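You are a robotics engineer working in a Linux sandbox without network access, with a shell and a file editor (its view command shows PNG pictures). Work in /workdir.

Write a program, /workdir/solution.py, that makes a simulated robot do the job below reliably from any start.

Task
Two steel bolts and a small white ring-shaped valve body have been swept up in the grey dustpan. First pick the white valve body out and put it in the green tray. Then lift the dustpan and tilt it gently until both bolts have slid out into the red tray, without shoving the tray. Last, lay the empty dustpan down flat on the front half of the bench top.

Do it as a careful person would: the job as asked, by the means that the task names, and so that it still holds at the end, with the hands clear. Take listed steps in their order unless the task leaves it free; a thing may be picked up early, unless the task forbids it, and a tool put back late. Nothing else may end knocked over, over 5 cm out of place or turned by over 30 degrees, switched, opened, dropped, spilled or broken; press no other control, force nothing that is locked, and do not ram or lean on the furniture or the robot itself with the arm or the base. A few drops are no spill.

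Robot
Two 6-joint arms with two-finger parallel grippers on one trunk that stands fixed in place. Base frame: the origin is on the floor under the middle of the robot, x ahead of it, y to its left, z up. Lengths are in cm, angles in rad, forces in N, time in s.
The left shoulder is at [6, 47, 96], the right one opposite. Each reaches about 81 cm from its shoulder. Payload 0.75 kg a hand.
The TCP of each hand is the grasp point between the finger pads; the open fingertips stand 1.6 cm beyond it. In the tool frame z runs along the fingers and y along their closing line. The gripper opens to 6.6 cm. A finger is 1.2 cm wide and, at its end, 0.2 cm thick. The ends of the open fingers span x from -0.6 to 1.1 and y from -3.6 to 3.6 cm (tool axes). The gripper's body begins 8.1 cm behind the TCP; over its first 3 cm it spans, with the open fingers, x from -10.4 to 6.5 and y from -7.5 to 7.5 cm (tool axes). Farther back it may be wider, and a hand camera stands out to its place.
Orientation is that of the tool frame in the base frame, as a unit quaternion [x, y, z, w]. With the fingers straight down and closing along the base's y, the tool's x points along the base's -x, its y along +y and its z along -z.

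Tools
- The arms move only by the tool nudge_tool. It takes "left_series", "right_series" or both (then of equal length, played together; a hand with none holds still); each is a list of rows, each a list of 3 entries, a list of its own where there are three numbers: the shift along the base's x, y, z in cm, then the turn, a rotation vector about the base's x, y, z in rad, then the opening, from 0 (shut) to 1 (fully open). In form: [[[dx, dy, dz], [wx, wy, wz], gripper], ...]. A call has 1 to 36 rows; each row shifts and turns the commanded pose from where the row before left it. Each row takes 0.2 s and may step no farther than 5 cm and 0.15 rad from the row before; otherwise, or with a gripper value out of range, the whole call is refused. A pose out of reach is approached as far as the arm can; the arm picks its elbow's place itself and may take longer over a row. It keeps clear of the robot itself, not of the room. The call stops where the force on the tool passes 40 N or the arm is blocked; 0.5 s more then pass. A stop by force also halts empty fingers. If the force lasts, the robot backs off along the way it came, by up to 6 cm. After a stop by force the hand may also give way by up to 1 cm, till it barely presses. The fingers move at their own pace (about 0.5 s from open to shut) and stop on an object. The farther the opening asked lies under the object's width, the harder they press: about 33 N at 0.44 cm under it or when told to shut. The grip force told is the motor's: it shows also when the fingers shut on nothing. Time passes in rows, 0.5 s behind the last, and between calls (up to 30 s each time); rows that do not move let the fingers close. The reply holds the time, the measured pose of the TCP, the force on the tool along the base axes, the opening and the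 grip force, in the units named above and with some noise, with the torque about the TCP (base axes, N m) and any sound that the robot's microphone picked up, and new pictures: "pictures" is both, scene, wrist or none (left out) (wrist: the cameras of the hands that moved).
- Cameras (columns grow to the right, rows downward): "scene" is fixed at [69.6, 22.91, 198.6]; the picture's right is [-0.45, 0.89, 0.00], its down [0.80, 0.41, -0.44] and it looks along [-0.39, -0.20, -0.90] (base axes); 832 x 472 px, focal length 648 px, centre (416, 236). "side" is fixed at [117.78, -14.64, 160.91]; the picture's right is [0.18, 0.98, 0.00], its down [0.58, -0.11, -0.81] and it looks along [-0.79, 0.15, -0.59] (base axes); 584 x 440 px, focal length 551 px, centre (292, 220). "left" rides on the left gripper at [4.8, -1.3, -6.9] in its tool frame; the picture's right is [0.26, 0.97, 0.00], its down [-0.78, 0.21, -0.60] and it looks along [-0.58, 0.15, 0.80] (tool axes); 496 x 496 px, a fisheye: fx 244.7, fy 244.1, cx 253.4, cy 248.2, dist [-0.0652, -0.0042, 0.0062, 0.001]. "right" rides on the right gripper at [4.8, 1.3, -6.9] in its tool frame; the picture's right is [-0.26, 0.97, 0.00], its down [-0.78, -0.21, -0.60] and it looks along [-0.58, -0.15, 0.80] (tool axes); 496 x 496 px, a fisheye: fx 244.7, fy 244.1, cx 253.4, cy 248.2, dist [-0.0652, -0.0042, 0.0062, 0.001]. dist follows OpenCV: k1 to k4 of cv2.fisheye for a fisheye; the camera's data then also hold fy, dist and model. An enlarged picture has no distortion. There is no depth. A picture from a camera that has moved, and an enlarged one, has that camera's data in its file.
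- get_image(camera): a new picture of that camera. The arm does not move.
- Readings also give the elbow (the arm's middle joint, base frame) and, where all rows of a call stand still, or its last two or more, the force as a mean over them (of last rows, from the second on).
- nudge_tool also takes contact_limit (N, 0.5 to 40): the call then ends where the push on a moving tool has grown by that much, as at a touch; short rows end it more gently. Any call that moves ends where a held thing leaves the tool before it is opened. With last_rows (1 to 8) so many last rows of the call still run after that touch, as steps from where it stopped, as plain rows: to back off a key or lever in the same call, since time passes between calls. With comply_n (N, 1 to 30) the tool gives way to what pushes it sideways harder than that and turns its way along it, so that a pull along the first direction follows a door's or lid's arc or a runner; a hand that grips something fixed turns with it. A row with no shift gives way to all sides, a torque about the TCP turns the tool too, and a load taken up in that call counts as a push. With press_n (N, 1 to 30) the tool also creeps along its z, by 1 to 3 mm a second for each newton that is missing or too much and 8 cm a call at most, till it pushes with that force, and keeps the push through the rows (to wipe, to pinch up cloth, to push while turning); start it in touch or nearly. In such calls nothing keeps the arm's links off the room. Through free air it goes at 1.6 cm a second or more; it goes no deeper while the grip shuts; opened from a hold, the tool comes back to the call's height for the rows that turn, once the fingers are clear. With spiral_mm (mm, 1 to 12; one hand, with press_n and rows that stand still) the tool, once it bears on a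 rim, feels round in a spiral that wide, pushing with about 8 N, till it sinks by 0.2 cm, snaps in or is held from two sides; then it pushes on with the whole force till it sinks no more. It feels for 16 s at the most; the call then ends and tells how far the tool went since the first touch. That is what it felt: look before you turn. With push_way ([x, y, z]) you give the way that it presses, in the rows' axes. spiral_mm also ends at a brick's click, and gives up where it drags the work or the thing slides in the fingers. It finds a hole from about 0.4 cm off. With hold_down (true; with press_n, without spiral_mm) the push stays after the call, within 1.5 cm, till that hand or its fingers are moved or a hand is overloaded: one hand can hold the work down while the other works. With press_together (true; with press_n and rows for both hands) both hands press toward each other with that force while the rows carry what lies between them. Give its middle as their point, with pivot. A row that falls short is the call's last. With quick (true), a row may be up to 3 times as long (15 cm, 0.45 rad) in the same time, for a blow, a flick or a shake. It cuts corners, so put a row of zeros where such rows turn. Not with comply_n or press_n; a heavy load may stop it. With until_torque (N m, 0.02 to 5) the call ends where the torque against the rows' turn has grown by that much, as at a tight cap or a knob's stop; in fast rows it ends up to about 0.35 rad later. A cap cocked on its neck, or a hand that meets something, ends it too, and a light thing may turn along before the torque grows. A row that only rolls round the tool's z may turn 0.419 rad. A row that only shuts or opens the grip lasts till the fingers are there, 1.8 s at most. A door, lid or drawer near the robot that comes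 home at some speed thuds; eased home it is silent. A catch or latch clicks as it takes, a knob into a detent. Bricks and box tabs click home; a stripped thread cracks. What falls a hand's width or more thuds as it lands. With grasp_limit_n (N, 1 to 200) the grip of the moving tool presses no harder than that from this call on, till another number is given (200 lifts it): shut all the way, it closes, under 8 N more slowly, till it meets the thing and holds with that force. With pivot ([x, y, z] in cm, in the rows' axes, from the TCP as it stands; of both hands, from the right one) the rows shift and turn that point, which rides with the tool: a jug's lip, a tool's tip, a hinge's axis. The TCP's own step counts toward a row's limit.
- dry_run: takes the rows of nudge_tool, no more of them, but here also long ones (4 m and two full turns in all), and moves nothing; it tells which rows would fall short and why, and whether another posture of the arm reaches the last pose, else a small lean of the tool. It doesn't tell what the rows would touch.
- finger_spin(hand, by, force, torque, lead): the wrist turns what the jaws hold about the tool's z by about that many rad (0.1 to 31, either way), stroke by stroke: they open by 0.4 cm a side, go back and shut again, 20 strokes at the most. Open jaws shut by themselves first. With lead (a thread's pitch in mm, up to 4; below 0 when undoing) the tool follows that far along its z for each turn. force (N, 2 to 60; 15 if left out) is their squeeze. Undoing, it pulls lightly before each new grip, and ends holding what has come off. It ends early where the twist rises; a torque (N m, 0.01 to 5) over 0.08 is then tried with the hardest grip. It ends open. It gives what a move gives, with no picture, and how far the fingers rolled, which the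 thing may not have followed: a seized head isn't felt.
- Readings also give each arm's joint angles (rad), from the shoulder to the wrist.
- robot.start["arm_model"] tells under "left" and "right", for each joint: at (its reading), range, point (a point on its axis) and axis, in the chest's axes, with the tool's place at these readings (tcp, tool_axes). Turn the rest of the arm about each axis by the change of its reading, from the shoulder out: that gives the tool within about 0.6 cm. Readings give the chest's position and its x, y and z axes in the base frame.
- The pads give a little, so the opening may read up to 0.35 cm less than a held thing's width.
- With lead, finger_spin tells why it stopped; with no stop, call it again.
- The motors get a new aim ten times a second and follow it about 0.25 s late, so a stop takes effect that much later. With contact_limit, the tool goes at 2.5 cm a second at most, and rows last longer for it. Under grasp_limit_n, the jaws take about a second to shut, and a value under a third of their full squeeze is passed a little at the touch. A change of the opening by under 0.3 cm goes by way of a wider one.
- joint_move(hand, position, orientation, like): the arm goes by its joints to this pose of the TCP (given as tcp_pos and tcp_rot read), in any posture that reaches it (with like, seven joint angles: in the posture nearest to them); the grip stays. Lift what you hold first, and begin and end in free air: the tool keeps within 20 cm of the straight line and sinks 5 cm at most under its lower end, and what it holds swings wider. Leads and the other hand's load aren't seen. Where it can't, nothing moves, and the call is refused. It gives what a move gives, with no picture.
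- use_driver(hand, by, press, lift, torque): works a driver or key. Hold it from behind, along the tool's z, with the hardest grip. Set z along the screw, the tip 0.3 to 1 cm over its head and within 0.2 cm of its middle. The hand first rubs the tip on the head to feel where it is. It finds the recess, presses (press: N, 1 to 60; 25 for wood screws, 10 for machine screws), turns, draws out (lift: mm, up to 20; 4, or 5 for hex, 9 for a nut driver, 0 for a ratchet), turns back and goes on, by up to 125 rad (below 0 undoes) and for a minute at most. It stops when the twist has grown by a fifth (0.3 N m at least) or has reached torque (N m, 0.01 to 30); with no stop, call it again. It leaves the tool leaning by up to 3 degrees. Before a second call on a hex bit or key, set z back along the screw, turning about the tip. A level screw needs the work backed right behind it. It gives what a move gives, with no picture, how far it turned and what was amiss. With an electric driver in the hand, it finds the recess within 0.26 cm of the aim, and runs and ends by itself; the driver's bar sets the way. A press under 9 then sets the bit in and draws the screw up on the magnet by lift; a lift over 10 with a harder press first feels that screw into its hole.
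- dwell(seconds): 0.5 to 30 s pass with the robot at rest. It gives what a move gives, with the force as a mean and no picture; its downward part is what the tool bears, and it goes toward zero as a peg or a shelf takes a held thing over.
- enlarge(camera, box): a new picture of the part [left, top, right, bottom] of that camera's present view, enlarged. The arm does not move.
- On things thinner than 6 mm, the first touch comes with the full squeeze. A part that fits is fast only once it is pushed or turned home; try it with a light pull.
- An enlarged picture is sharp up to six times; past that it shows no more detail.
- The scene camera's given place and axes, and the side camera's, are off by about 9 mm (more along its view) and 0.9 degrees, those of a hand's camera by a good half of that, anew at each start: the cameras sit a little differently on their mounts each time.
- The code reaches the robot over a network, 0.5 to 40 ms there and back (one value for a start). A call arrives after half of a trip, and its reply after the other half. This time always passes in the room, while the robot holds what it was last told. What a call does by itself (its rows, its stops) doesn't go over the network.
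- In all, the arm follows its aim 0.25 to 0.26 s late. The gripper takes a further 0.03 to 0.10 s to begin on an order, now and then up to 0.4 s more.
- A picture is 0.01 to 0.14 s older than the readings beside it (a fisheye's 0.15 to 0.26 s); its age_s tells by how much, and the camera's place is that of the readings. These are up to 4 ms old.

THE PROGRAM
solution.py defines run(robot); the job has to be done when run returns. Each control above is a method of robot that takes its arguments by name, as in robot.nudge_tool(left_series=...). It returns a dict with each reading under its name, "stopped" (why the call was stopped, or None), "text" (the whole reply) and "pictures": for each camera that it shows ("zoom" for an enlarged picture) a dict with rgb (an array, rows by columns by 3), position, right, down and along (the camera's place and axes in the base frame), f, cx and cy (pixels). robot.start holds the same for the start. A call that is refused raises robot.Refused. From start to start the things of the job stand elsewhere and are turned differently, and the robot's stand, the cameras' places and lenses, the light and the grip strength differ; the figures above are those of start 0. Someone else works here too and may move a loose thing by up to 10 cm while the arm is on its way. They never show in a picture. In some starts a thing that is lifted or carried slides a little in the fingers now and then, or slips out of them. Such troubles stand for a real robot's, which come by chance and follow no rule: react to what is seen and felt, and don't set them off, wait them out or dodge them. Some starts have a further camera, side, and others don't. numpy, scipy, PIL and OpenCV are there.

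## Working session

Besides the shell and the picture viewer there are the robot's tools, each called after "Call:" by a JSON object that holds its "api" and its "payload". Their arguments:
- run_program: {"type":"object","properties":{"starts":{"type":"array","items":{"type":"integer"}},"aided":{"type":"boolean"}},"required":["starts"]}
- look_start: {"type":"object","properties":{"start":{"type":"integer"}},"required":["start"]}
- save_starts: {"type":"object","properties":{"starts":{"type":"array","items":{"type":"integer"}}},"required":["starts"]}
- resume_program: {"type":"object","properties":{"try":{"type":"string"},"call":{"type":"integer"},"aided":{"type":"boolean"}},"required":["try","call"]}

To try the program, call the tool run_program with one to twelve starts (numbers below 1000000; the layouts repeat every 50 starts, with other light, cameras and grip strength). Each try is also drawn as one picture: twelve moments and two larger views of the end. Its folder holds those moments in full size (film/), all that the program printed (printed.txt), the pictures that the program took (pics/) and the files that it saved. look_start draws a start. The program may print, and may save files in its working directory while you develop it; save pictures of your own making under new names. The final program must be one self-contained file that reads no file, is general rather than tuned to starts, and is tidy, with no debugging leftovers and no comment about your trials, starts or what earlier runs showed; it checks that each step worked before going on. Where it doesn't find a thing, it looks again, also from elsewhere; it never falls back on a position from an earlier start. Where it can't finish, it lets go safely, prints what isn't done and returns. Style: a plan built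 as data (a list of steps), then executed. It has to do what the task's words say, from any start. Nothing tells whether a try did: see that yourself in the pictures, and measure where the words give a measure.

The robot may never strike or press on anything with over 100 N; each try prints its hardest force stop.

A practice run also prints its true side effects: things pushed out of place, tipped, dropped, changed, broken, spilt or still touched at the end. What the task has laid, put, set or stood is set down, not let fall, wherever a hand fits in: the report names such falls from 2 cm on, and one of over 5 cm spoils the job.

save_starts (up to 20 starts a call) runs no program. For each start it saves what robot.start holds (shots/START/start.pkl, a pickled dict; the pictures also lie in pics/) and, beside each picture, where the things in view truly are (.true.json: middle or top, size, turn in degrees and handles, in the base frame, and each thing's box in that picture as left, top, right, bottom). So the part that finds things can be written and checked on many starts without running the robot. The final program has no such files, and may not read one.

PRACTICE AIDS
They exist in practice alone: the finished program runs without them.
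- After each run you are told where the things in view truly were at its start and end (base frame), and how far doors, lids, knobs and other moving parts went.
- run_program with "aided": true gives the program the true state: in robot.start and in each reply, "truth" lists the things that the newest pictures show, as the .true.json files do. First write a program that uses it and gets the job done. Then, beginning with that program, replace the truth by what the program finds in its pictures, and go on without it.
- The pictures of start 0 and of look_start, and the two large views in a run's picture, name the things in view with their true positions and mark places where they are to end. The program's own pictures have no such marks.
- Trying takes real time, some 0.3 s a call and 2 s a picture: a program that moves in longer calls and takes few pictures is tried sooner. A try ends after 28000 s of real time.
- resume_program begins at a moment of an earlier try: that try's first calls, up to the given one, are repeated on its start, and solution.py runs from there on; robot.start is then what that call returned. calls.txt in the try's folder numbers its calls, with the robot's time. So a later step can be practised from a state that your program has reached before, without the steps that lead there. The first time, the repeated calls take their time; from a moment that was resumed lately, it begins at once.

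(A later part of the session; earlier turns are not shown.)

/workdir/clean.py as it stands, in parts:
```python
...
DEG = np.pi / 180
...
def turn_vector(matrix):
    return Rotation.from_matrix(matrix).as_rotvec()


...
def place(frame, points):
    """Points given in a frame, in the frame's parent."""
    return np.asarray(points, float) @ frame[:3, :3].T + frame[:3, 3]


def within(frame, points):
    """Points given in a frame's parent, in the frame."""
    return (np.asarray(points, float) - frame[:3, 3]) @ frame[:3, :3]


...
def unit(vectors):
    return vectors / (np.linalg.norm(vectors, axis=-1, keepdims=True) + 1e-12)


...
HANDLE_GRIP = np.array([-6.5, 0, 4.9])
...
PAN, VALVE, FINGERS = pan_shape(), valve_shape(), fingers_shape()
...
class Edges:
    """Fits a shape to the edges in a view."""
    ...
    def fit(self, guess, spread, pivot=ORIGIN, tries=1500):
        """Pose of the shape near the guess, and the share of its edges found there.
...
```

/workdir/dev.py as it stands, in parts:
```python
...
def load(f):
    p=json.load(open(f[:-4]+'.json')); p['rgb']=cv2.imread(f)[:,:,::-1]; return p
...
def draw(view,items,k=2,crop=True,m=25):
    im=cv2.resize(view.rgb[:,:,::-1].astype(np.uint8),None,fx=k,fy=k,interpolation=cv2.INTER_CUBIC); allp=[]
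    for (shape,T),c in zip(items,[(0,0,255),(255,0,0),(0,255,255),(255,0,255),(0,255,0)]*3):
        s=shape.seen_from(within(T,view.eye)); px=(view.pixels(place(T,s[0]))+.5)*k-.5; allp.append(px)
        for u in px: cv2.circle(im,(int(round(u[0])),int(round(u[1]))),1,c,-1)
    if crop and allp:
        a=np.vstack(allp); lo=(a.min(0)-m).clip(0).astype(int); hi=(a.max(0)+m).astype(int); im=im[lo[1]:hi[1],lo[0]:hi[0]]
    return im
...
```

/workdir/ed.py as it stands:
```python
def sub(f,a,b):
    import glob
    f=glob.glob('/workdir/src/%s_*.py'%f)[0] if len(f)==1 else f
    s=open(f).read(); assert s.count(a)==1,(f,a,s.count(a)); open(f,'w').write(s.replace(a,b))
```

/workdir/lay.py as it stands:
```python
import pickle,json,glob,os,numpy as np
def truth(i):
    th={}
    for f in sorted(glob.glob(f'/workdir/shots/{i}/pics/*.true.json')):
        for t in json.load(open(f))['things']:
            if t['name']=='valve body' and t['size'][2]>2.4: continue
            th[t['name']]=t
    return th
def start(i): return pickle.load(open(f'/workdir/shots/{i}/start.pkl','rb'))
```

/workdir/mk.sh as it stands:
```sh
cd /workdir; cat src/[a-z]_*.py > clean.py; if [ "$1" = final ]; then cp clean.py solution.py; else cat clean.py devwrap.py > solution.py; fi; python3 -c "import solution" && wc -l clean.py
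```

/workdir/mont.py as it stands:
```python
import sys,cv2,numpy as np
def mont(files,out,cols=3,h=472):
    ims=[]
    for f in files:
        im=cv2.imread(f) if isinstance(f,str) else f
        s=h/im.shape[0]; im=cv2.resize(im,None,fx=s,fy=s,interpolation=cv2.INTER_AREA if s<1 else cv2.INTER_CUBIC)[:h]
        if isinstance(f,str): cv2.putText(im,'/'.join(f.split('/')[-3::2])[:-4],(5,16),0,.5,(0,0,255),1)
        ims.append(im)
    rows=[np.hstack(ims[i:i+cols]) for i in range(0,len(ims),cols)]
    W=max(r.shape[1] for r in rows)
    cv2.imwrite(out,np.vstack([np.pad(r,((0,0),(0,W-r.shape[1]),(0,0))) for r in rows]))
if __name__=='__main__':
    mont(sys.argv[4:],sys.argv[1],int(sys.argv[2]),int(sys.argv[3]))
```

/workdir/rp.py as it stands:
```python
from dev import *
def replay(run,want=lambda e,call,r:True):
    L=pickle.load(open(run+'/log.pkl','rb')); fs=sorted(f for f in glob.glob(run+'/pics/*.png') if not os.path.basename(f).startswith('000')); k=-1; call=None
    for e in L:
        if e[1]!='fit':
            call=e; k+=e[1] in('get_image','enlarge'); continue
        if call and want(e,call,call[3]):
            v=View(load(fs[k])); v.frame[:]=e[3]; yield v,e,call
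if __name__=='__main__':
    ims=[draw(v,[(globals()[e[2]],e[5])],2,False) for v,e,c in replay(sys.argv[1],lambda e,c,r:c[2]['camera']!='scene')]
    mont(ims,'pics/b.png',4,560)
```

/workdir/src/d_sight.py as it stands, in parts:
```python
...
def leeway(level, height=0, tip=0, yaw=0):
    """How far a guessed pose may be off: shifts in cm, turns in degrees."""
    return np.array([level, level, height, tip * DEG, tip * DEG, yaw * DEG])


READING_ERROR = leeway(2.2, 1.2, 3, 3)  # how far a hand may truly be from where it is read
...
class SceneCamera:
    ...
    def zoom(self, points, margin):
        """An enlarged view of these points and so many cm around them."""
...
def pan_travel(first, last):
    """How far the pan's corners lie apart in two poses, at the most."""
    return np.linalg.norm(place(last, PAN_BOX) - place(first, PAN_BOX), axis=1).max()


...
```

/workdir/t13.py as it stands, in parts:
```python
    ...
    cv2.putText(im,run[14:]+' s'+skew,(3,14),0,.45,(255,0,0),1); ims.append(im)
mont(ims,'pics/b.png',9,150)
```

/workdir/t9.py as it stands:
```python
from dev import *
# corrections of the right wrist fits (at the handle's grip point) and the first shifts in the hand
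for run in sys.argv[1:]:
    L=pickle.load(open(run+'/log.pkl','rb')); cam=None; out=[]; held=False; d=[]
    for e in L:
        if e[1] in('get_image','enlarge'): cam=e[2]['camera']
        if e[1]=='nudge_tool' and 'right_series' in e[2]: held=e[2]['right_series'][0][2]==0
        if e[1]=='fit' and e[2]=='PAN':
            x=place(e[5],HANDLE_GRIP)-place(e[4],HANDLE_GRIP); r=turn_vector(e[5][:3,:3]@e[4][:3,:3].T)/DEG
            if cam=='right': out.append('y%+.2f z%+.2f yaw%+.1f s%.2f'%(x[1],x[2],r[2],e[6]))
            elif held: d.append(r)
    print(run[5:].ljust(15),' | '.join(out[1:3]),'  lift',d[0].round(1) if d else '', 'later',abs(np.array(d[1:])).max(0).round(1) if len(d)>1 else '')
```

```bash
cd /workdir && cat > t14.py <<'E'
from dev import *
o=[]
for run in sys.argv[1:]:
    L=pickle.load(open(run+'/log.pkl','rb')); st=0
    for e in L:
        if e[1] in('get_image','enlarge'): cam=e[2]['camera']
        if e[1]=='joint_move' and e[2]['hand']=='right' and e[0]>10 and st==0: st=1
        if e[1]=='nudge_tool' and 'right_series' in e[2] and e[2]['right_series'][0][2]==0: st=2
        if e[1]=='fit' and e[2]=='PAN' and st==1 and cam=='scene': o.append((round(pan_travel(e[4],e[5]),2),round(e[6],2),run[5:]))
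print(sorted(o)[-6:]); print(sorted(o,key=lambda x:x[1])[:6])
E
python3 t14.py runs/016* runs/019* runs/020* | sed 's/np.float64//g'; sh mk.sh
```

```text
[((0.19), (0.93), '016_start3'), ((0.19), (0.95), '016_start9'), ((0.2), (0.96), '016_start9'), ((0.21), (0.91), '016_start9'), ((0.21), (0.95), '016_start24'), ((0.21), (0.96), '016_start24')]
[((0.06), (0.86), '019_start500026'), ((0.02), (0.87), '020_start38'), ((0.16), (0.88), '016_start12'), ((0.03), (0.88), '020_start25'), ((0.02), (0.89), '019_start777'), ((0.16), (0.9), '016_start18')]
1087 clean.py
```

Call:
{"api": "run_program", "payload": {"starts": [32,27,39,50,101,152,206,257,308,360,411,465]}}

```text
start 32: the program ran to its end; ended at 190 s after 87 calls; force stops 0; side effects: none; picture: runs/021_start32/film.png
truly, at the start (base frame, cm): valve body middle [47.7, 7.0, 89.5], turned -90.0 degrees; passed tray middle [40.0, 35.9, 90.0], turned -165.0 degrees; dustpan middle [43.9, -1.0, 91.2], turned 0.0 degrees; scrap tray middle [50.5, -33.8, 90.2], turned -156.0 degrees; bolt middle [47.7, 2.0, 89.2], turned -90.0 degrees; bolt middle [47.7, -4.0, 89.2], turned -90.0 degrees; bench top top [55.0, 15.0, 88.0], turned -90.0 degrees
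truly, at the end (base frame, cm): valve body middle [40.2, 36.0, 89.4], turned -78.0 degrees; passed tray middle [40.0, 35.9, 90.0], turned -165.0 degrees; dustpan middle [43.0, -3.4, 91.2], turned 0.0 degrees; scrap tray middle [50.5, -33.8, 90.2], turned -156.0 degrees; bolt middle [57.0, -36.8, 88.9], turned -74.0 degrees; bolt middle [49.4, -39.3, 89.0], turned -112.0 degrees; bench top top [55.0, 15.0, 88.0], turned -90.0 degrees
truly, parts that move: kitchen scale tare button slides from 0 (shut) to 2 (open) mm: -0 at the start, -0 to -0 on the way, -0 at the end; seal test button slides from 0 (shut) to 4 (open) mm: -0 at the start, -0 to -0 on the way, -0 at the end

start 27: the program ran to its end; ended at 187 s after 89 calls; force stops 0; side effects: none; picture: runs/021_start27/film.png
truly, at the start (base frame, cm): valve body middle [47.7, 2.0, 89.5], turned -90.0 degrees; passed tray middle [40.6, 19.6, 90.0], turned 2.0 degrees; dustpan middle [43.9, -6.0, 91.2], turned 0.0 degrees; scrap tray middle [48.4, -36.5, 90.2], turned 138.0 degrees; bolt middle [47.7, -3.0, 89.2], turned -90.0 degrees; bolt middle [47.7, -9.0, 89.2], turned -90.0 degrees; bench top top [55.0, 10.0, 88.0], turned -90.0 degrees
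truly, at the end (base frame, cm): valve body middle [40.7, 19.5, 89.4], turned -88.0 degrees; passed tray middle [40.6, 19.6, 90.0], turned 2.0 degrees; dustpan middle [42.9, -7.9, 91.2], turned 0.0 degrees; scrap tray middle [48.5, -37.1, 90.2], turned 139.0 degrees; bolt middle [48.8, -39.5, 89.2], turned 139.0 degrees; bolt middle [47.0, -43.0, 89.1], turned -102.0 degrees; bench top top [55.0, 10.0, 88.0], turned -90.0 degrees
truly, parts that move: kitchen scale tare button slides from 0 (shut) to 2 (open) mm: -0 at the start, -0 to -0 on the way, -0 at the end; seal test button slides from 0 (shut) to 4 (open) mm: -0 at the start, -0 to -0 on the way, -0 at the end

start 39: the program ran to its end; ended at 187 s after 85 calls; force stops 0; side effects: none; picture: runs/021_start39/film.png
truly, at the start (base frame, cm): valve body middle [47.7, 7.0, 89.5], turned -90.0 degrees; passed tray middle [41.1, 27.9, 90.0], turned 128.0 degrees; dustpan middle [43.9, -1.0, 91.2], turned 0.0 degrees; scrap tray middle [52.4, -26.1, 90.2], turned -126.0 degrees; bolt middle [47.7, 2.0, 89.2], turned -90.0 degrees; bolt middle [47.7, -4.0, 89.2], turned -90.0 degrees; bench top top [55.0, 15.0, 88.0], turned -90.0 degrees; kitchen scale tare button middle [61.4, 13.5, 89.9], slid to -0.0 (shut 0.0, open 0.2)
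truly, at the end (base frame, cm): valve body middle [40.8, 27.9, 89.4], turned -150.0 degrees; passed tray middle [41.1, 27.9, 90.0], turned 128.0 degrees; dustpan middle [43.2, -2.1, 91.2], turned 0.0 degrees; scrap tray middle [52.5, -26.2, 90.2], turned -126.0 degrees; bolt middle [55.8, -31.7, 89.2], turned -150.0 degrees; bolt middle [55.7, -34.4, 90.9], turned -120.0 degrees; bench top top [55.0, 15.0, 88.0], turned -90.0 degrees
truly, parts that move: kitchen scale tare button slides from 0 (shut) to 2 (open) mm: -0 at the start, -0 to -0 on the way, -0 at the end; seal test button slides from 0 (shut) to 4 (open) mm: -0 at the start, -0 to -0 on the way, -0 at the end

start 50: the program ran to its end; ended at 179 s after 82 calls; force stops 0; side effects: none; picture: runs/021_start50/film.png
truly, at the start (base frame, cm): valve body middle [47.7, 7.0, 89.5], turned -90.0 degrees; passed tray middle [42.6, 24.7, 90.0], turned -133.0 degrees; dustpan middle [43.9, -1.0, 91.2], turned 0.0 degrees; scrap tray middle [49.0, -29.0, 90.2], turned -21.0 degrees; bolt middle [47.7, 2.0, 89.2], turned -90.0 degrees; bolt middle [47.7, -4.0, 89.2], turned -90.0 degrees; bench top top [55.0, 15.0, 88.0], turned -90.0 degrees
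truly, at the end (base frame, cm): valve body middle [42.6, 24.8, 89.4], turned -48.0 degrees; passed tray middle [42.6, 24.7, 90.0], turned -133.0 degrees; dustpan middle [43.0, -3.1, 91.2], turned 0.0 degrees; scrap tray middle [49.1, -29.2, 90.2], turned -21.0 degrees; bolt middle [51.5, -36.0, 89.0], turned -101.0 degrees; bolt middle [48.2, -33.1, 88.9], turned -95.0 degrees; bench top top [55.0, 15.0, 88.0], turned -90.0 degrees
truly, parts that move: kitchen scale tare button slides from 0 (shut) to 2 (open) mm: -0 at the start, -0 to -0 on the way, -0 at the end; seal test button slides from 0 (shut) to 4 (open) mm: -0 at the start, -0 to -0 on the way, -0 at the end; sealing pad slides from 0 (shut) to 4 (open) mm: -0 at the start, -0 to -0 on the way, -0 at the end; pressure plate slides from 0 (shut) to 52 (open) mm: 0 at the start, 0 to 0 on the way, 0 at the end; sealing screw turns from 0 (shut) to 1980 (open) degrees: 0 at the start, 0 to 0 on the way, 0 at the end

start 101: the program ran to its end; ended at 188 s after 83 calls; force stops 0; side effects: none; picture: runs/021_start101/film.png
truly, at the start (base frame, cm): valve body middle [42.7, 7.0, 89.5], turned -90.0 degrees; passed tray middle [40.0, 34.6, 90.0], turned -131.0 degrees; dustpan middle [38.9, -1.0, 91.2], turned 0.0 degrees; scrap tray middle [52.4, -33.9, 90.2], turned 94.0 degrees; bolt middle [42.7, 2.0, 89.2], turned -90.0 degrees; bolt middle [42.7, -4.0, 89.2], turned -90.0 degrees; bench top top [50.0, 15.0, 88.0], turned -90.0 degrees
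truly, at the end (base frame, cm): valve body middle [39.9, 34.7, 89.4], turned -70.0 degrees; passed tray middle [40.0, 34.6, 90.0], turned -131.0 degrees; dustpan middle [38.4, -3.3, 91.2], turned 0.0 degrees; scrap tray middle [52.4, -33.9, 90.2], turned 94.0 degrees; bolt middle [50.8, -34.9, 89.2], turned -156.0 degrees; bolt middle [51.6, -39.6, 88.8], turned -170.0 degrees; bench top top [50.0, 15.0, 88.0], turned -90.0 degrees
truly, parts that move: kitchen scale tare button slides from 0 (shut) to 2 (open) mm: -0 at the start, -0 to -0 on the way, -0 at the end; seal test button slides from 0 (shut) to 4 (open) mm: -0 at the start, -0 to -0 on the way, -0 at the end; right press button slides from 0 (shut) to 4 (open) mm: -0 at the start, -0 to -0 on the way, -0 at the end; sealing screw turns from 0 (shut) to 1980 (open) degrees: 0 at the start, 0 to 0 on the way, 0 at the end

start 152: the program ran to its end; ended at 194 s after 91 calls; force stops 0; side effects: none; picture: runs/021_start152/film.png
truly, at the start (base frame, cm): valve body middle [47.7, 12.0, 89.5], turned -90.0 degrees; passed tray middle [53.6, 43.3, 90.0], turned -95.0 degrees; dustpan middle [43.9, 4.0, 91.2], turned 0.0 degrees; scrap tray middle [50.7, -20.3, 90.2], turned -95.0 degrees; bolt middle [47.7, 7.0, 89.2], turned -90.0 degrees; bolt middle [47.7, 1.0, 89.2], turned -90.0 degrees; bench top top [55.0, 20.0, 88.0], turned -90.0 degrees; kitchen scale tare button middle [61.4, 18.5, 89.9], slid to -0.0 (shut 0.0, open 0.2)
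truly, at the end (base frame, cm): valve body middle [53.3, 43.7, 89.4], turned -6.0 degrees; passed tray middle [53.6, 43.3, 90.0], turned -95.0 degrees; dustpan middle [42.8, 2.1, 91.2], turned 0.0 degrees; scrap tray middle [50.7, -20.4, 90.2], turned -96.0 degrees; bolt middle [57.7, -25.6, 91.1], turned 30.0 degrees; bolt middle [45.3, -20.5, 89.2], turned -95.0 degrees; bench top top [55.0, 20.0, 88.0], turned -90.0 degrees
truly, parts that move: kitchen scale tare button slides from 0 (shut) to 2 (open) mm: -0 at the start, -0 to -0 on the way, -0 at the end; seal test button slides from 0 (shut) to 4 (open) mm: -0 at the start, -0 to -0 on the way, -0 at the end; right press button slides from 0 (shut) to 4 (open) mm: -0 at the start, -0 to -0 on the way, -0 at the end; sealing screw turns from 0 (shut) to 1980 (open) degrees: 0 at the start, 0 to 0 on the way, 0 at the end; sealing pad slides from 0 (shut) to 4 (open) mm: -0 at the start, -0 to -0 on the way, -0 at the end; pressure plate slides from 0 (shut) to 52 (open) mm: 0 at the start, 0 to 0 on the way, 0 at the end

start 206: the program ran to its end; ended at 191 s after 89 calls; force stops 0; side effects: none; picture: runs/021_start206/film.png
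truly, at the start (base frame, cm): valve body middle [47.7, 2.0, 89.5], turned -90.0 degrees; passed tray middle [42.2, 30.6, 90.0], turned 133.0 degrees; dustpan middle [43.9, -6.0, 91.2], turned 0.0 degrees; scrap tray middle [49.8, -41.8, 90.2], turned 166.0 degrees; bolt middle [47.7, -3.0, 89.2], turned -90.0 degrees; bolt middle [47.7, -9.0, 89.2], turned -90.0 degrees; bench top top [55.0, 10.0, 88.0], turned -90.0 degrees
truly, at the end (base frame, cm): valve body middle [41.9, 31.0, 89.4], turned -149.0 degrees; passed tray middle [42.2, 30.6, 90.0], turned 133.0 degrees; dustpan middle [43.0, -8.2, 91.2], turned 0.0 degrees; scrap tray middle [49.8, -42.5, 90.2], turned 164.0 degrees; bolt middle [50.3, -47.2, 88.9], turned -164.0 degrees; bolt middle [49.9, -48.9, 89.0], turned -166.0 degrees; bench top top [55.0, 10.0, 88.0], turned -90.0 degrees
truly, parts that move: kitchen scale tare button slides from 0 (shut) to 2 (open) mm: -0 at the start, -0 to -0 on the way, -0 at the end; seal test button slides from 0 (shut) to 4 (open) mm: -0 at the start, -0 to -0 on the way, -0 at the end; sealing pad slides from 0 (shut) to 4 (open) mm: -0 at the start, -0 to -0 on the way, -0 at the end; pressure plate slides from 0 (shut) to 52 (open) mm: 0 at the start, 0 to 0 on the way, 0 at the end; right press button slides from 0 (shut) to 4 (open) mm: -0 at the start, -0 to -0 on the way, -0 at the end; sealing screw turns from 0 (shut) to 1980 (open) degrees: 0 at the start, 0 to 0 on the way, 0 at the end

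start 257: the program ran to its end; ended at 194 s after 85 calls; force stops 0; side effects: none; picture: runs/021_start257/film.png
truly, at the start (base frame, cm): valve body middle [52.7, 7.0, 89.5], turned -90.0 degrees; passed tray middle [51.0, 35.0, 90.0], turned 12.0 degrees; dustpan middle [48.9, -1.0, 91.2], turned 0.0 degrees; scrap tray middle [54.6, -40.2, 90.2], turned -94.0 degrees; bolt middle [52.7, 2.0, 89.2], turned -90.0 degrees; bolt middle [52.7, -4.0, 89.2], turned -90.0 degrees; bench top top [60.0, 15.0, 88.0], turned -90.0 degrees
truly, at the end (base frame, cm): valve body middle [50.8, 35.2, 89.4], turned -88.0 degrees; passed tray middle [51.0, 35.0, 90.0], turned 12.0 degrees; dustpan middle [47.9, -2.9, 91.2], turned 0.0 degrees; scrap tray middle [54.4, -40.4, 90.2], turned -94.0 degrees; bolt middle [53.5, -38.9, 88.8], turned -172.0 degrees; bolt middle [47.7, -43.5, 88.9], turned -105.0 degrees; bench top top [60.0, 15.0, 88.0], turned -90.0 degrees
truly, parts that move: kitchen scale tare button slides from 0 (shut) to 2 (open) mm: -0 at the start, -0 to -0 on the way, -0 at the end; seal test button slides from 0 (shut) to 4 (open) mm: -0 at the start, -0 to -0 on the way, -0 at the end; pressure plate slides from 0 (shut) to 52 (open) mm: 0 at the start, 0 to 0 on the way, 0 at the end; sealing screw turns from 0 (shut) to 1980 (open) degrees: 0 at the start, 0 to 0 on the way, 0 at the end

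start 308: the program ran to its end; ended at 180 s after 83 calls; force stops 0; side effects: none; picture: runs/021_start308/film.png
truly, at the start (base frame, cm): valve body middle [42.7, 2.0, 89.5], turned -90.0 degrees; passed tray middle [42.4, 33.7, 90.0], turned 85.0 degrees; dustpan middle [38.9, -6.0, 91.2], turned 0.0 degrees; scrap tray middle [42.7, -33.9, 90.2], turned 66.0 degrees; bolt middle [42.7, -3.0, 89.2], turned -90.0 degrees; bolt middle [42.7, -9.0, 89.2], turned -90.0 degrees; bench top top [50.0, 10.0, 88.0], turned -90.0 degrees
truly, at the end (base frame, cm): valve body middle [42.2, 33.7, 89.4], turned -7.0 degrees; passed tray middle [42.4, 33.7, 90.0], turned 85.0 degrees; dustpan middle [37.9, -8.2, 91.2], turned 0.0 degrees; scrap tray middle [42.7, -34.0, 90.2], turned 66.0 degrees; bolt middle [45.9, -31.0, 89.2], turned 146.0 degrees; bolt middle [44.6, -35.2, 89.0], turned 99.0 degrees; bench top top [50.0, 10.0, 88.0], turned -90.0 degrees
truly, parts that move: kitchen scale tare button slides from 0 (shut) to 2 (open) mm: -0 at the start, -0 to -0 on the way, -0 at the end; seal test button slides from 0 (shut) to 4 (open) mm: -0 at the start, -0 to -0 on the way, -0 at the end; right press button slides from 0 (shut) to 4 (open) mm: -0 at the start, -0 to -0 on the way, -0 at the end; sealing screw turns from 0 (shut) to 1980 (open) degrees: 0 at the start, 0 to 0 on the way, 0 at the end; press ram slides from 0 (shut) to 60 (open) mm: -0 at the start, -0 to -0 on the way, -0 at the end; sealing pad slides from 0 (shut) to 4 (open) mm: -0 at the start, -0 to -0 on the way, -0 at the end; pressure plate slides from 0 (shut) to 52 (open) mm: 0 at the start, 0 to 0 on the way, 0 at the end

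start 360: the program ran to its end; ended at 185 s after 85 calls; force stops 0; side effects: none; picture: runs/021_start360/film.png
truly, at the start (base frame, cm): valve body middle [42.7, 2.0, 89.5], turned -90.0 degrees; passed tray middle [39.4, 32.8, 90.0], turned 128.0 degrees; dustpan middle [38.9, -6.0, 91.2], turned 0.0 degrees; scrap tray middle [46.9, -31.6, 90.2], turned 171.0 degrees; bolt middle [42.7, -3.0, 89.2], turned -90.0 degrees; bolt middle [42.7, -9.0, 89.2], turned -90.0 degrees; bench top top [50.0, 10.0, 88.0], turned -90.0 degrees
truly, at the end (base frame, cm): valve body middle [39.8, 32.6, 89.4], turned -147.0 degrees; passed tray middle [39.4, 32.8, 90.0], turned 128.0 degrees; dustpan middle [37.9, -7.0, 91.2], turned 0.0 degrees; scrap tray middle [46.9, -31.8, 90.2], turned 171.0 degrees; bolt middle [48.4, -34.0, 88.9], turned -102.0 degrees; bolt middle [45.5, -37.5, 89.1], turned 173.0 degrees; bench top top [50.0, 10.0, 88.0], turned -90.0 degrees
truly, parts that move: kitchen scale tare button slides from 0 (shut) to 2 (open) mm: -0 at the start, -0 to -0 on the way, -0 at the end; seal test button slides from 0 (shut) to 4 (open) mm: -0 at the start, -0 to -0 on the way, -0 at the end

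start 411: the program ran to its end; ended at 187 s after 84 calls; force stops 0; side effects: none; picture: runs/021_start411/film.png
truly, at the start (base frame, cm): valve body middle [52.7, 12.0, 89.5], turned -90.0 degrees; passed tray middle [47.4, 35.3, 90.0], turned 147.0 degrees; dustpan middle [48.9, 4.0, 91.2], turned 0.0 degrees; scrap tray middle [51.3, -32.7, 90.2], turned 68.0 degrees; bolt middle [52.7, 7.0, 89.2], turned -90.0 degrees; bolt middle [52.7, 1.0, 89.2], turned -90.0 degrees; bench top top [60.0, 20.0, 88.0], turned -90.0 degrees
truly, at the end (base frame, cm): valve body middle [47.6, 35.3, 89.4], turned -129.0 degrees; passed tray middle [47.4, 35.3, 90.0], turned 147.0 degrees; dustpan middle [48.0, 1.7, 91.2], turned 0.0 degrees; scrap tray middle [51.2, -33.4, 90.2], turned 68.0 degrees; bolt middle [55.7, -30.7, 89.0], turned 172.0 degrees; bolt middle [54.4, -38.2, 88.9], turned -155.0 degrees; bench top top [60.0, 20.0, 88.0], turned -90.0 degrees
truly, parts that move: kitchen scale tare button slides from 0 (shut) to 2 (open) mm: -0 at the start, -0 to -0 on the way, -0 at the end

start 465: the program ran to its end; ended at 180 s after 84 calls; force stops 0; side effects: none; picture: runs/021_start465/film.png
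truly, at the start (base frame, cm): valve body middle [37.7, -3.0, 89.5], turned -90.0 degrees; passed tray middle [38.9, 20.3, 90.0], turned -110.0 degrees; dustpan middle [33.9, -11.0, 91.2], turned 0.0 degrees; scrap tray middle [47.3, -40.2, 90.2], turned 0.0 degrees; bolt middle [37.7, -8.0, 89.2], turned -90.0 degrees; bolt middle [37.7, -14.0, 89.2], turned -90.0 degrees; bench top top [45.0, 5.0, 88.0], turned -90.0 degrees; valve body middle [60.5, -31.0, 89.5], turned -73.0 degrees; right press button middle [66.2, 48.4, 94.5], slid to -0.0 (shut 0.0, open 0.4); sealing screw middle [71.7, 33.0, 113.8], turned to 0.0 degrees (shut 0.0, open 1980.0); connector housing middle [59.8, -14.8, 89.1], turned -87.0 degrees; press ram middle [72.0, 55.0, 104.5], slid to -0.0 (shut 0.0, open 6.0)
truly, at the end (base frame, cm): valve body middle [38.8, 20.4, 89.4], turned -40.0 degrees; passed tray middle [38.9, 20.3, 90.0], turned -110.0 degrees; dustpan middle [33.0, -12.9, 91.2], turned 0.0 degrees; scrap tray middle [47.3, -40.4, 90.2], turned 0.0 degrees; bolt middle [50.7, -47.8, 89.5], turned -179.0 degrees; bolt middle [48.1, -45.8, 88.9], turned -73.0 degrees; bench top top [45.0, 5.0, 88.0], turned -90.0 degrees; sponge middle [57.0, -58.0, 89.6]; nail brush middle [57.0, -67.0, 89.7], turned 5.0 degrees
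truly, parts that move: right press button slides from 0 (shut) to 4 (open) mm: -0 at the start, -0 to -0 on the way, -0 at the end; sealing screw turns from 0 (shut) to 1980 (open) degrees: 0 at the start, 0 to 0 on the way, 0 at the end; press ram slides from 0 (shut) to 60 (open) mm: -0 at the start, -0 to -0 on the way, -0 at the end; kitchen scale tare button slides from 0 (shut) to 2 (open) mm: -0 at the start, -0 to -0 on the way, -0 at the end; seal test button slides from 0 (shut) to 4 (open) mm: -0 at the start, -0 to -0 on the way, -0 at the end; pressure plate slides from 0 (shut) to 52 (open) mm: 0 at the start, 0 to 0 on the way, 0 at the end
```

```bash
cd /workdir && python3 sm.py runs/021*; python3 t9.py runs/021*; cat > endm.py <<'E'
# montage of the last red-tray zooms
import sys,glob,cv2,os
from mont import mont
ims=[]
for r in sys.argv[1:]:
    f=sorted(glob.glob(r+'/pics/*zoom.png'))[-1]; im=cv2.imread(f); h,w=im.shape[:2]; s=int(min(h,w)*.42); im=im[h//2-s:h//2+s,w//2-s:w//2+s]; im=cv2.resize(im,(250,250),interpolation=cv2.INTER_AREA); cv2.putText(im,r.split('start')[1],(3,16),0,.6,(255,0,0),2); ims.append(im)
mont(ims,'pics/b.png',6,250)
E
python3 endm.py runs/021*
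```

```text
021_start101 Lpan 0.83 valve 0.86 green 0.89 Rpan 0.75 zoom 0.90 missz -0.9/1.5 F28 tray [7.2, 7.2, 6.0] skew ['18'] ['cpu 53']
021_start152 Lpan 0.87 valve 0.88 green 0.89 Rpan 0.79 zoom 0.89 missz -1.2/1.1 F28 tray [7.7, 7.6, 4.6, 5.0] skew ['12'] ['cpu 57']
021_start206 Lpan 0.90 valve 0.88 green 0.90 Rpan 0.61 zoom 0.86 missz -0.8/1.6 F26 tray [8.1, 8.1, 8.0] skew ['12'] ['cpu 58']
021_start257 Lpan 0.82 valve 0.92 green 0.91 Rpan 0.78 zoom 0.89 missz -1.0/1.2 F32 tray [7.1, 7.0, 6.7] skew ['18'] ['cpu 56']
021_start27 Lpan 0.84 valve 0.90 green 0.86 Rpan 0.65 zoom 0.85 missz -0.8/1.2 F31 tray [6.8, 6.7, 7.4] skew ['12'] ['cpu 54']
021_start308 Lpan 0.80 valve 0.90 green 0.90 Rpan 0.68 zoom 0.84 missz -0.6/1.8 F23 tray [7.6, 7.5, 7.5] skew ['12'] ['cpu 56']
021_start32 Lpan 0.81 valve 0.90 green 0.87 Rpan 0.73 zoom 0.83 missz -1.0/1.8 F25 tray [7.4, 7.4, 6.7] skew ['12'] ['cpu 57']
021_start360 Lpan 0.79 valve 0.90 green 0.87 Rpan 0.84 zoom 0.83 missz -0.9/1.8 F23 tray [6.4, 6.4, 8.2] skew ['12'] ['cpu 55']
021_start39 Lpan 0.80 valve 0.90 green 0.87 Rpan 0.84 zoom 0.91 missz -0.7/1.4 F22 tray [7.5, 7.2, 6.0] skew ['12'] ['cpu 57']
021_start411 Lpan 0.87 valve 0.98 green 0.92 Rpan 0.72 zoom 0.86 missz -1.4/1.8 F26 tray [7.0, 6.8, 7.2] skew ['12'] ['cpu 54']
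021_start465 Lpan 0.87 valve 0.95 green 0.91 Rpan 0.68 zoom 0.83 missz -0.5/1.4 F25 tray [6.1, 6.0, 5.7] skew ['12'] ['cpu 54']
021_start50 Lpan 0.83 valve 0.89 green 0.91 Rpan 0.76 zoom 0.89 missz -1.0/1.5 F22 tray [7.6, 8.0, 7.6] skew ['12'] ['cpu 56']
021_start101    y-0.08 z-0.01 yaw+0.3 s0.79   lift [-0.  -0.3  0.6] later [1.6 1.6 1. ]
021_start152    y-0.13 z-0.05 yaw+0.6 s0.79   lift [-0.5  2.7  1.1] later [1.  1.2 1.5]
021_start206    y+0.75 z-0.89 yaw-0.1 s0.61   lift [ 0.1 -0.6 -0.1] later [1.3 2.1 4.2]
021_start257    y+0.06 z+0.02 yaw+0.1 s0.82   lift [-1.2  1.5  1.7] later [0.5 1.7 2.4]
021_start27     y-0.05 z+0.01 yaw+0.1 s0.84   lift [-0.5  2.7  0.5] later [0.7 2.4 2.8]
021_start308    y+0.02 z+0.02 yaw+0.3 s0.85   lift [-0.1 -0.2  0.2] later [0.4 0.8 2. ]
021_start32     y-0.03 z-0.07 yaw+0.1 s0.73   lift [ 0.2  0.1 -0.1] later [1.  1.8 0.9]
021_start360    y+0.04 z+0.09 yaw-0.3 s0.87   lift [-0.1  0.7  0.4] later [0.2 0.5 1.8]
021_start39     y-0.06 z-0.07 yaw-0.0 s0.84   lift [-0.4  1.4  0.7] later [0.7 4.5 6.9]
021_start411    y+0.12 z-0.23 yaw-0.1 s0.85   lift [ 0.  -0.2 -0.4] later [0.3 0.3 1.3]
021_start465    y-0.05 z-0.04 yaw-0.0 s0.81   lift [-0.2 -0.2  0.3] later [0.4 1.9 1.5]
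021_start50     y+0.05 z-0.01 yaw-0.6 s0.80   lift [-1.1  2.7  2.2] later [0.5 0.6 1.4]
```

View /workdir/pics/b.png

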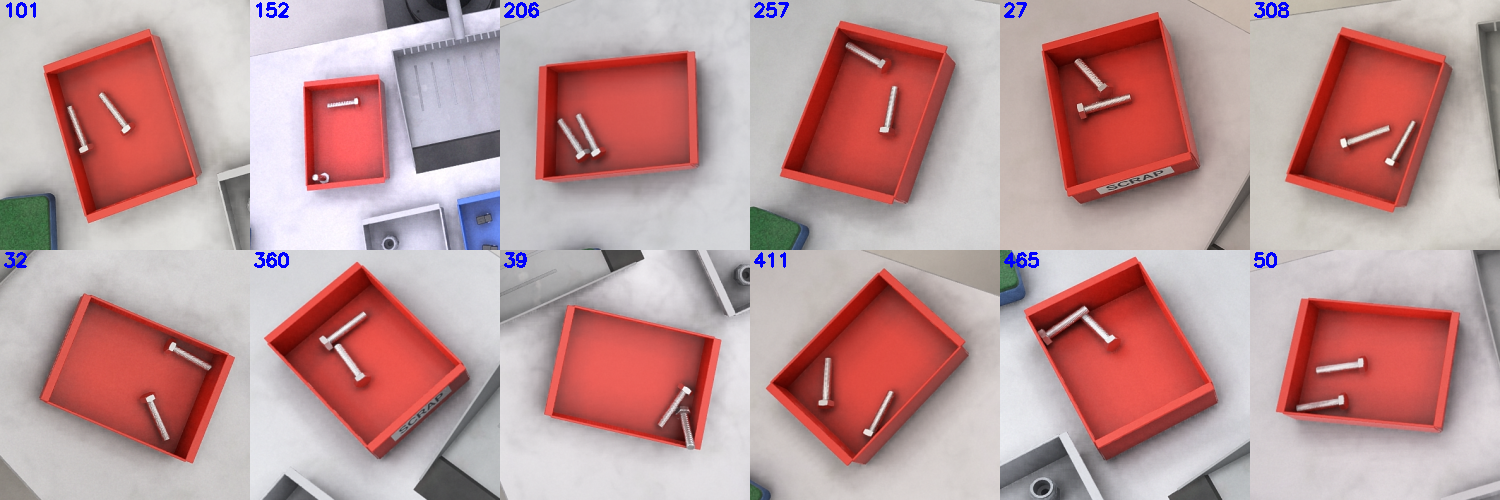

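```bash
cd /workdir && cat > t10.py <<'E'
from rp import *
ims=[]
for run in sys.argv[1:]:
    l=[(v,e) for v,e,c in replay(run,lambda e,c,r:c[2]['camera']=='right' and e[2]=='PAN')]
    for v,e in l[:2]:
        im=draw(v,[(PAN,e[5]),(PAN,e[4])][:1+(v is l[1][0])],2,False)[:850,250:800].copy(); cv2.putText(im,run[5:]+' %.2f'%e[6],(10,40),0,1.,(0,0,255),2); ims.append(im)
mont(ims,'pics/b.png',4,600)
E
python3 t10.py runs/021_start206 runs/019_start354 runs/020_start25 runs/021_start27
```

```text
(no output)
```

View /workdir/pics/b.png

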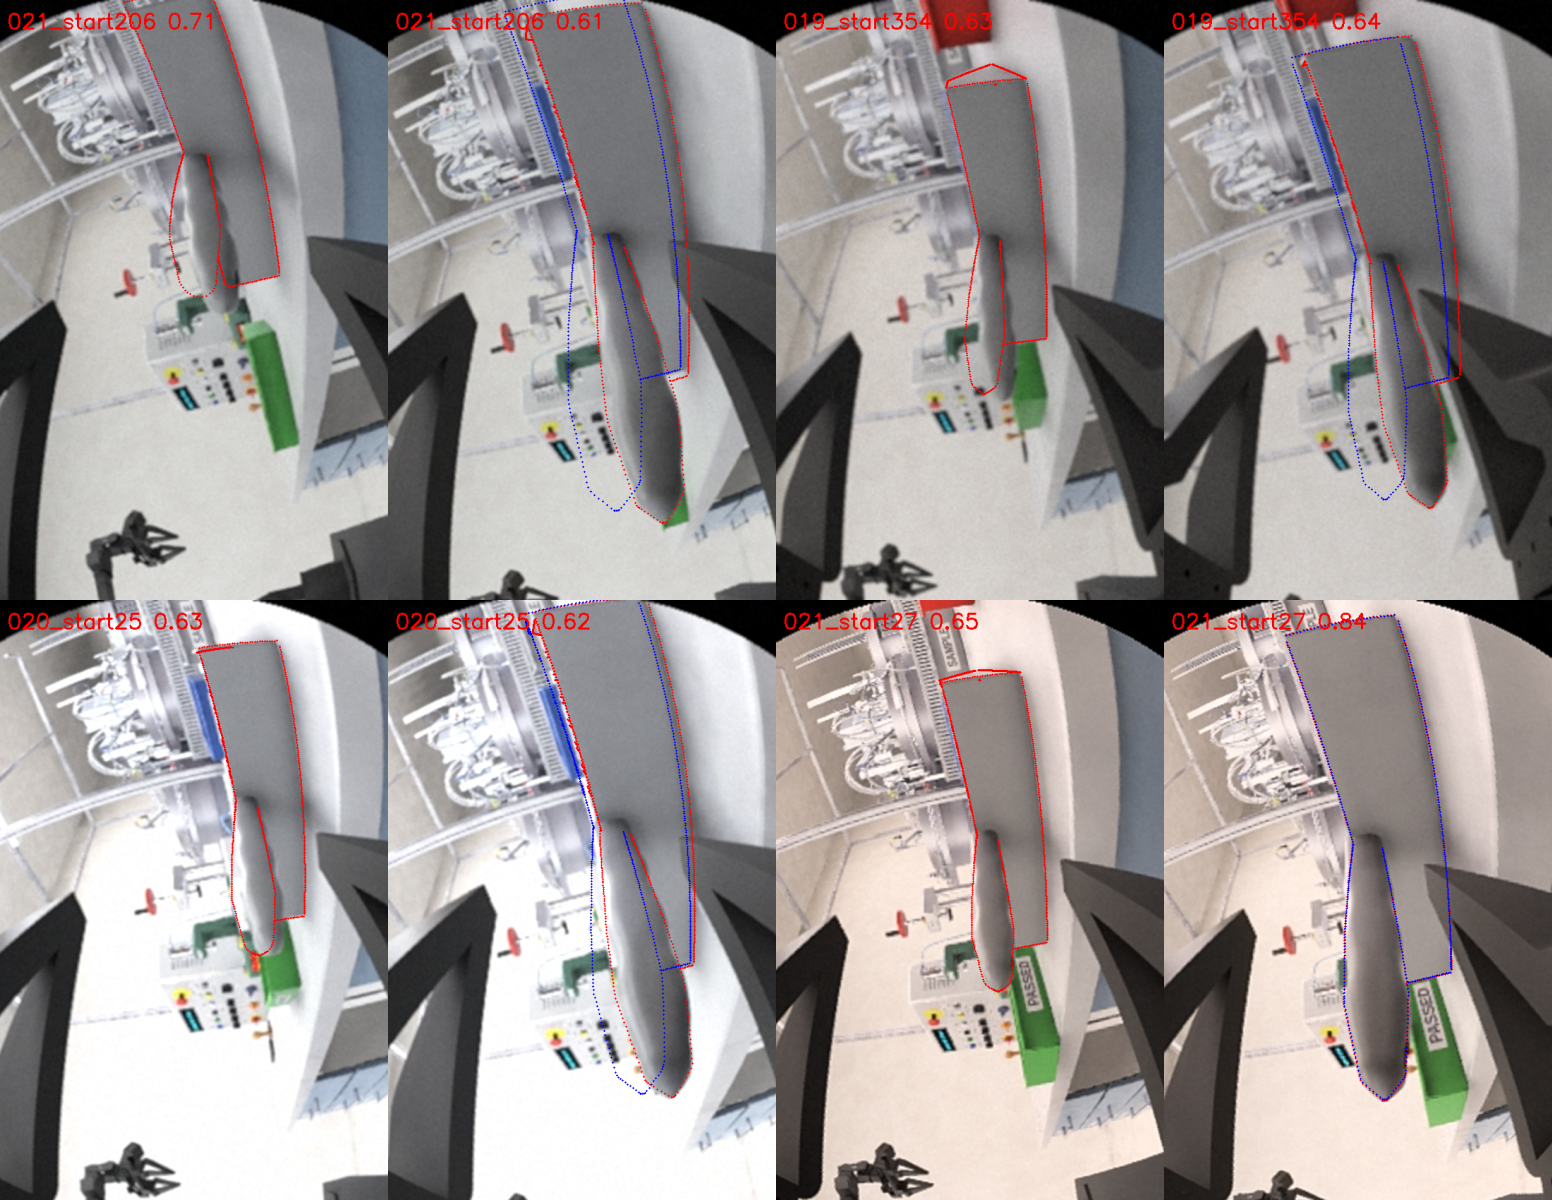

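```bash
cd /workdir && cat > t15.py <<'E'
from rp import *
# first right-wrist fit: error against the pose implied by the second fit
for run in sys.argv[1:]:
    l=[(v,e) for v,e,c in replay(run,lambda e,c,r:c[2]['camera']=='right' and e[2]=='PAN')]
    if len(l)<2: continue
    (v,e),(v2,e2)=l[:2]; known=e[4]
    # approx. true pan in view 1: apply second correction
    ref=e[5]@np.linalg.inv(known)@e2[5]
    err=lambda T:np.linalg.norm(place(T,HANDLE_GRIP)-place(ref,HANDLE_GRIP))
    E=Edges(v,PAN); out=[]
    d=np.linalg.inv(known); cam=within(ref,v.eye)-within(known,v.eye); rot=turn_vector(ref[:3,:3]@known[:3,:3].T)/DEG
    T1,s1=E.fit(known,READING_ERROR,within(known,v.eye),tries=12000); out.append('%.2f s%.2f'%(err(T1),s1))
    T,s=E.fit(T1,leeway(0.3,0.3,4,2),np.array([0,0,2.5]),tries=4000); out.append('%.2f s%.2f'%(err(T),s))
    print(run[5:].ljust(16),'cam err',cam.round(1),rot.round(1),' | '.join(out),flush=True)
E
python3 t15.py runs/019* runs/020* > o1 & python3 t15.py runs/021* runs/016* >o2; wait; cat o1 o2
```

```text
019_start1003    cam err [-0.  -0.1 -0.3] [-0.2  0.2 -1.4] 0.05 s0.66 | 0.07 s0.66
019_start113     cam err [-1.2 -1.8  0.1] [-3.5  0.8 -0.1] 0.14 s0.72 | 0.14 s0.71
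019_start2017    cam err [-1.4 -1.6 -0.1] [-1.2 -0.1  3.9] 0.45 s0.75 | 0.31 s0.65
019_start230     cam err [ 2.1 -1.1 -0.6] [ 0.  -2.4  2.3] 0.14 s0.81 | 0.14 s0.81
019_start31022   cam err [-0.5  0.1 -0. ] [ 0.4 -0.7  3.7] 0.21 s0.73 | 0.22 s0.73
019_start354     cam err [ 0.  -0.1  0.6] [ 1.3  2.8 -3.7] 0.63 s0.62 | 1.22 s0.62
019_start500026  cam err [-1.6 -1.  -0.6] [ 2.4 -3.   0.7] 0.32 s0.78 | 0.30 s0.80
019_start777     cam err [ 0.8 -0.6  0.4] [2.9 1.3 0.6] 0.43 s0.74 | 0.44 s0.73
020_start25      cam err [-1.2  0.9  1.2] [ 0.7  4.3 -2.4] 0.61 s0.63 | 0.62 s0.62
020_start28      cam err [-1.1 -1.4 -0.7] [ 1.7 -1.1  3.9] 0.22 s0.79 | 0.22 s0.79
020_start29      cam err [-1.6  1.7 -0.1] [-0.   0.4 -5.2] 0.78 s0.67 | 0.45 s0.64
020_start31      cam err [0.3 0.7 0.7] [ 3.9  3.4 -6.8] 0.44 s0.66 | 0.40 s0.64
020_start32      cam err [-0.2  1.  -0. ] [-0.2 -0.9  2.1] 0.07 s0.75 | 0.07 s0.79
020_start33      cam err [-0.8 -0.7  0.6] [-0.6  0.8 -0.7] 0.20 s0.73 | 0.21 s0.72
020_start34      cam err [ 0.6 -0.3 -0. ] [-0.3  1.2 -4.5] 0.07 s0.69 | 0.07 s0.70
020_start35      cam err [ 0.9 -1.9 -1.2] [-0.4 -3.2  6.9] 0.48 s0.77 | 0.48 s0.77
020_start36      cam err [2.  0.3 0.3] [3.4 1.3 0.7] 0.23 s0.64 | 0.22 s0.64
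020_start38      cam err [ 0.4 -0.9  0. ] [ 0.3  2.  -4.8] 0.34 s0.69 | 0.51 s0.73
021_start101     cam err [-0.3  0.2 -1. ] [-3.2 -4.2  3. ] 0.21 s0.75 | 0.20 s0.72
021_start152     cam err [-2.  -2.1 -1. ] [-2.9 -5.6  6.1] 0.52 s0.82 | 0.57 s0.80
021_start206     cam err [-1.3  3.1  0.1] [-2.   1.  -4.4] 1.24 s0.70 | 0.70 s0.68
021_start257     cam err [-1.1 -0.7  0. ] [-0.8  2.1 -2.3] 0.16 s0.78 | 0.15 s0.77
021_start27      cam err [-1.   0.1  0.3] [ 3.   1.2 -0.1] 0.08 s0.65 | 0.08 s0.66
021_start308     cam err [ 0.1 -1.6  0.1] [-3.7  0.6  0.8] 0.05 s0.68 | 0.31 s0.68
021_start32      cam err [-0.1  0.9 -0. ] [-0.2 -0.9  1.8] 0.08 s0.74 | 0.08 s0.78
021_start360     cam err [-0.2 -1.9 -0.4] [ 2.  -1.9  1.2] 0.10 s0.84 | 0.10 s0.84
021_start39      cam err [-1.8  1.7  0. ] [ 1.9  2.1 -3.5] 0.12 s0.83 | 0.12 s0.84
021_start411     cam err [-1.5 -0.9  0.4] [ 0.7  3.  -2.1] 0.50 s0.70 | 0.87 s0.66
021_start465     cam err [-2.3  1.8 -0.3] [ 1.8 -0.7 -2.8] 0.20 s0.68 | 0.21 s0.68
021_start50      cam err [-1.7 -1.3 -0.8] [-1.4 -2.7  1.1] 0.10 s0.76 | 0.11 s0.76
016_start12      cam err [-0.1  0.3 -0. ] [-2.2  1.9  0.2] 0.04 s0.67 | 0.64 s0.68
016_start14      cam err [-3.7  1.1 -0.3] [ 2.7  0.6 -4.3] 0.31 s0.68 | 0.98 s0.72
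016_start16      cam err [-2.1 -1.3 -0.2] [ 0.9  0.5 -3.3] 0.10 s0.66 | 0.11 s0.66
016_start18      cam err [-0.9 -0.3  0.2] [-3.4  1.  -0.4] 0.52 s0.71 | 0.52 s0.72
016_start20      cam err [ 0.7 -1.3 -0.1] [-3.6  0.1  0.5] 0.12 s0.75 | 0.11 s0.75
016_start24      cam err [-0.6 -1.  -0.2] [-1.8 -0.4 -2.1] 0.04 s0.67 | 0.19 s0.74
016_start3       cam err [ 0.2 -1.3 -0.4] [-0.1  0.1 -0.8] 0.07 s0.79 | 0.16 s0.77
016_start5       cam err [ 3.1 -0.9  0.2] [0.6 0.8 0.6] 0.14 s0.70 | 0.13 s0.75
016_start9       cam err [-1.5 -0.7 -0.2] [-1.1 -0.5 -2.4] 0.15 s0.74 | 0.28 s0.76
```

```bash
cd /workdir && cat > p.py <<'E'
from ed import sub
sub('b','''        facing = ((eye - self.samples[:, :1]) * self.samples[:, 3:]).sum(2) > 0
        samples = self.samples[facing.all(1)]
''','''        normals = self.samples[:, 3:]
        grazing = 0.2 * normals.prod(1).sum(1).clip(0)  # lines on a face vanish when it is seen edge-on
        samples = self.samples[(unit(eye - self.samples[:, :1]) * normals).sum(2).min(1) > grazing]
''')
E
python3 p.py; cat > t15.py <<'E'
from rp import *
for run in sys.argv[1:]:
    l=[(v,e) for v,e,c in replay(run,lambda e,c,r:c[2]['camera']=='right' and e[2]=='PAN')]
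    if len(l)<2: continue
    (v,e),(v2,e2)=l[:2]; known=e[4]
    err=lambda T,ref:place(T,HANDLE_GRIP)-place(ref,HANDLE_GRIP)
    T1,s1=Edges(v,PAN).fit(known,READING_ERROR,within(known,v.eye),tries=12000)
    g=known@np.linalg.inv(e[5])@T1
    T2,s2=Edges(v2,PAN).fit(g,leeway(0.5,0.7,2,1.2),within(g,v2.eye),tries=12000)
    print(run[5:].ljust(16),'s1 %.2f s2 %.2f'%(s1,s2),'second corr',err(T2,g),'vs old',err(T2,e2[5]),flush=True)
E
python3 t15.py runs/019* runs/020* > o1 & python3 t15.py runs/021* runs/016* >o2; wait; cat o1 o2
```

```text
019_start1003    s1 0.81 s2 0.80 second corr [-0.05 -0.04  0.03] vs old [-0.01  0.    0.  ]
019_start113     s1 0.82 s2 0.76 second corr [-0.11  0.07 -0.03] vs old [-0.   -0.01 -0.  ]
019_start2017    s1 0.82 s2 0.86 second corr [-0.25  0.07 -0.08] vs old [-0. -0. -0.]
019_start230     s1 0.86 s2 0.81 second corr [-0.07  0.05  0.08] vs old [ 0.01  0.01 -0.  ]
019_start31022   s1 0.89 s2 0.79 second corr [-0.19  0.1   0.01] vs old [0.   0.01 0.  ]
019_start354     s1 0.74 s2 0.69 second corr [-0.12  0.05 -0.57] vs old [-0.   -0.09  0.03]
019_start500026  s1 0.82 s2 0.84 second corr [-0.28  0.05 -0.03] vs old [-0.  0. -0.]
019_start777     s1 0.77 s2 0.82 second corr [-0.05  0.05 -0.06] vs old [-0.01 -0.01 -0.  ]
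020_start25      s1 0.76 s2 0.75 second corr [-0.24  0.04 -0.3 ] vs old [0.   0.02 0.  ]
020_start28      s1 0.81 s2 0.83 second corr [-0.18  0.03  0.11] vs old [0. 0. 0.]
020_start29      s1 0.79 s2 0.79 second corr [-0.2  -0.24 -0.07] vs old [0.01 0.08 0.01]
020_start31      s1 0.84 s2 0.78 second corr [-0.41  0.02 -0.16] vs old [ 0. -0. -0.]
020_start32      s1 0.86 s2 0.84 second corr [-0.15  0.02  0.01] vs old [ 0.   -0.01 -0.  ]
020_start33      s1 0.86 s2 0.81 second corr [-0.06  0.09 -0.17] vs old [-0.01  0.    0.  ]
020_start34      s1 0.83 s2 0.77 second corr [-0.   -0.05 -0.06] vs old [0.   0.01 0.  ]
020_start35      s1 0.78 s2 0.83 second corr [-0.37  0.16  0.16] vs old [-0. -0. -0.]
020_start36      s1 0.78 s2 0.78 second corr [-0.18  0.13  0.03] vs old [ 0. -0. -0.]
020_start38      s1 0.78 s2 0.82 second corr [-0.06 -0.06 -0.19] vs old [ 0.   -0.02  0.01]
021_start101     s1 0.77 s2 0.77 second corr [-0.17 -0.04 -0.  ] vs old [0.03 0.05 0.  ]
021_start152     s1 0.84 s2 0.76 second corr [-0.5  -0.18 -0.06] vs old [-0.02 -0.05 -0.01]
021_start206     s1 0.83 s2 0.74 second corr [-0.33  0.1  -0.57] vs old [ 0.13  0.35 -0.04]
021_start257     s1 0.81 s2 0.81 second corr [-0.17  0.08  0.03] vs old [-0.   -0.01  0.  ]
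021_start27      s1 0.80 s2 0.81 second corr [-0.05 -0.02  0.01] vs old [0.01 0.01 0.  ]
021_start308     s1 0.80 s2 0.83 second corr [0.37 0.07 0.42] vs old [0.02 0.04 0.  ]
021_start32      s1 0.85 s2 0.82 second corr [ 0.   -0.02 -0.07] vs old [ 0. -0. -0.]
021_start360     s1 0.83 s2 0.85 second corr [-0.02  0.07  0.08] vs old [0.03 0.05 0.  ]
021_start39      s1 0.88 s2 0.77 second corr [-0.08 -0.06 -0.07] vs old [-0. -0. -0.]
021_start411     s1 0.79 s2 0.81 second corr [-0.07  0.11 -0.12] vs old [0.01 0.02 0.  ]
021_start465     s1 0.83 s2 0.78 second corr [-0.19 -0.04 -0.04] vs old [0. 0. 0.]
021_start50      s1 0.80 s2 0.75 second corr [-0.15  0.06  0.22] vs old [-0.01 -0.01 -0.  ]
016_start12      s1 0.81 s2 0.82 second corr [-0.02  0.01  0.03] vs old [0.   0.01 0.  ]
016_start14      s1 0.83 s2 0.84 second corr [-0.17 -0.18 -0.04] vs old [0.01 0.03 0.  ]
016_start16      s1 0.81 s2 0.80 second corr [-0.04  0.02 -0.09] vs old [0. 0. 0.]
016_start18      s1 0.80 s2 0.82 second corr [-0.12 -0.03 -0.08] vs old [0.02 0.08 0.01]
016_start20      s1 0.77 s2 0.79 second corr [-0.01  0.09  0.01] vs old [0. 0. 0.]
016_start24      s1 0.80 s2 0.79 second corr [-0.01 -0.   -0.04] vs old [-0.  0. -0.]
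016_start3       s1 0.79 s2 0.77 second corr [ 0.13  0.05 -0.07] vs old [-0.03 -0.06 -0.  ]
016_start5       s1 0.85 s2 0.79 second corr [0.07 0.09 0.04] vs old [-0.  0.  0.]
016_start9       s1 0.86 s2 0.81 second corr [-0.08  0.01 -0.09] vs old [-0.01 -0.   -0.  ]
```

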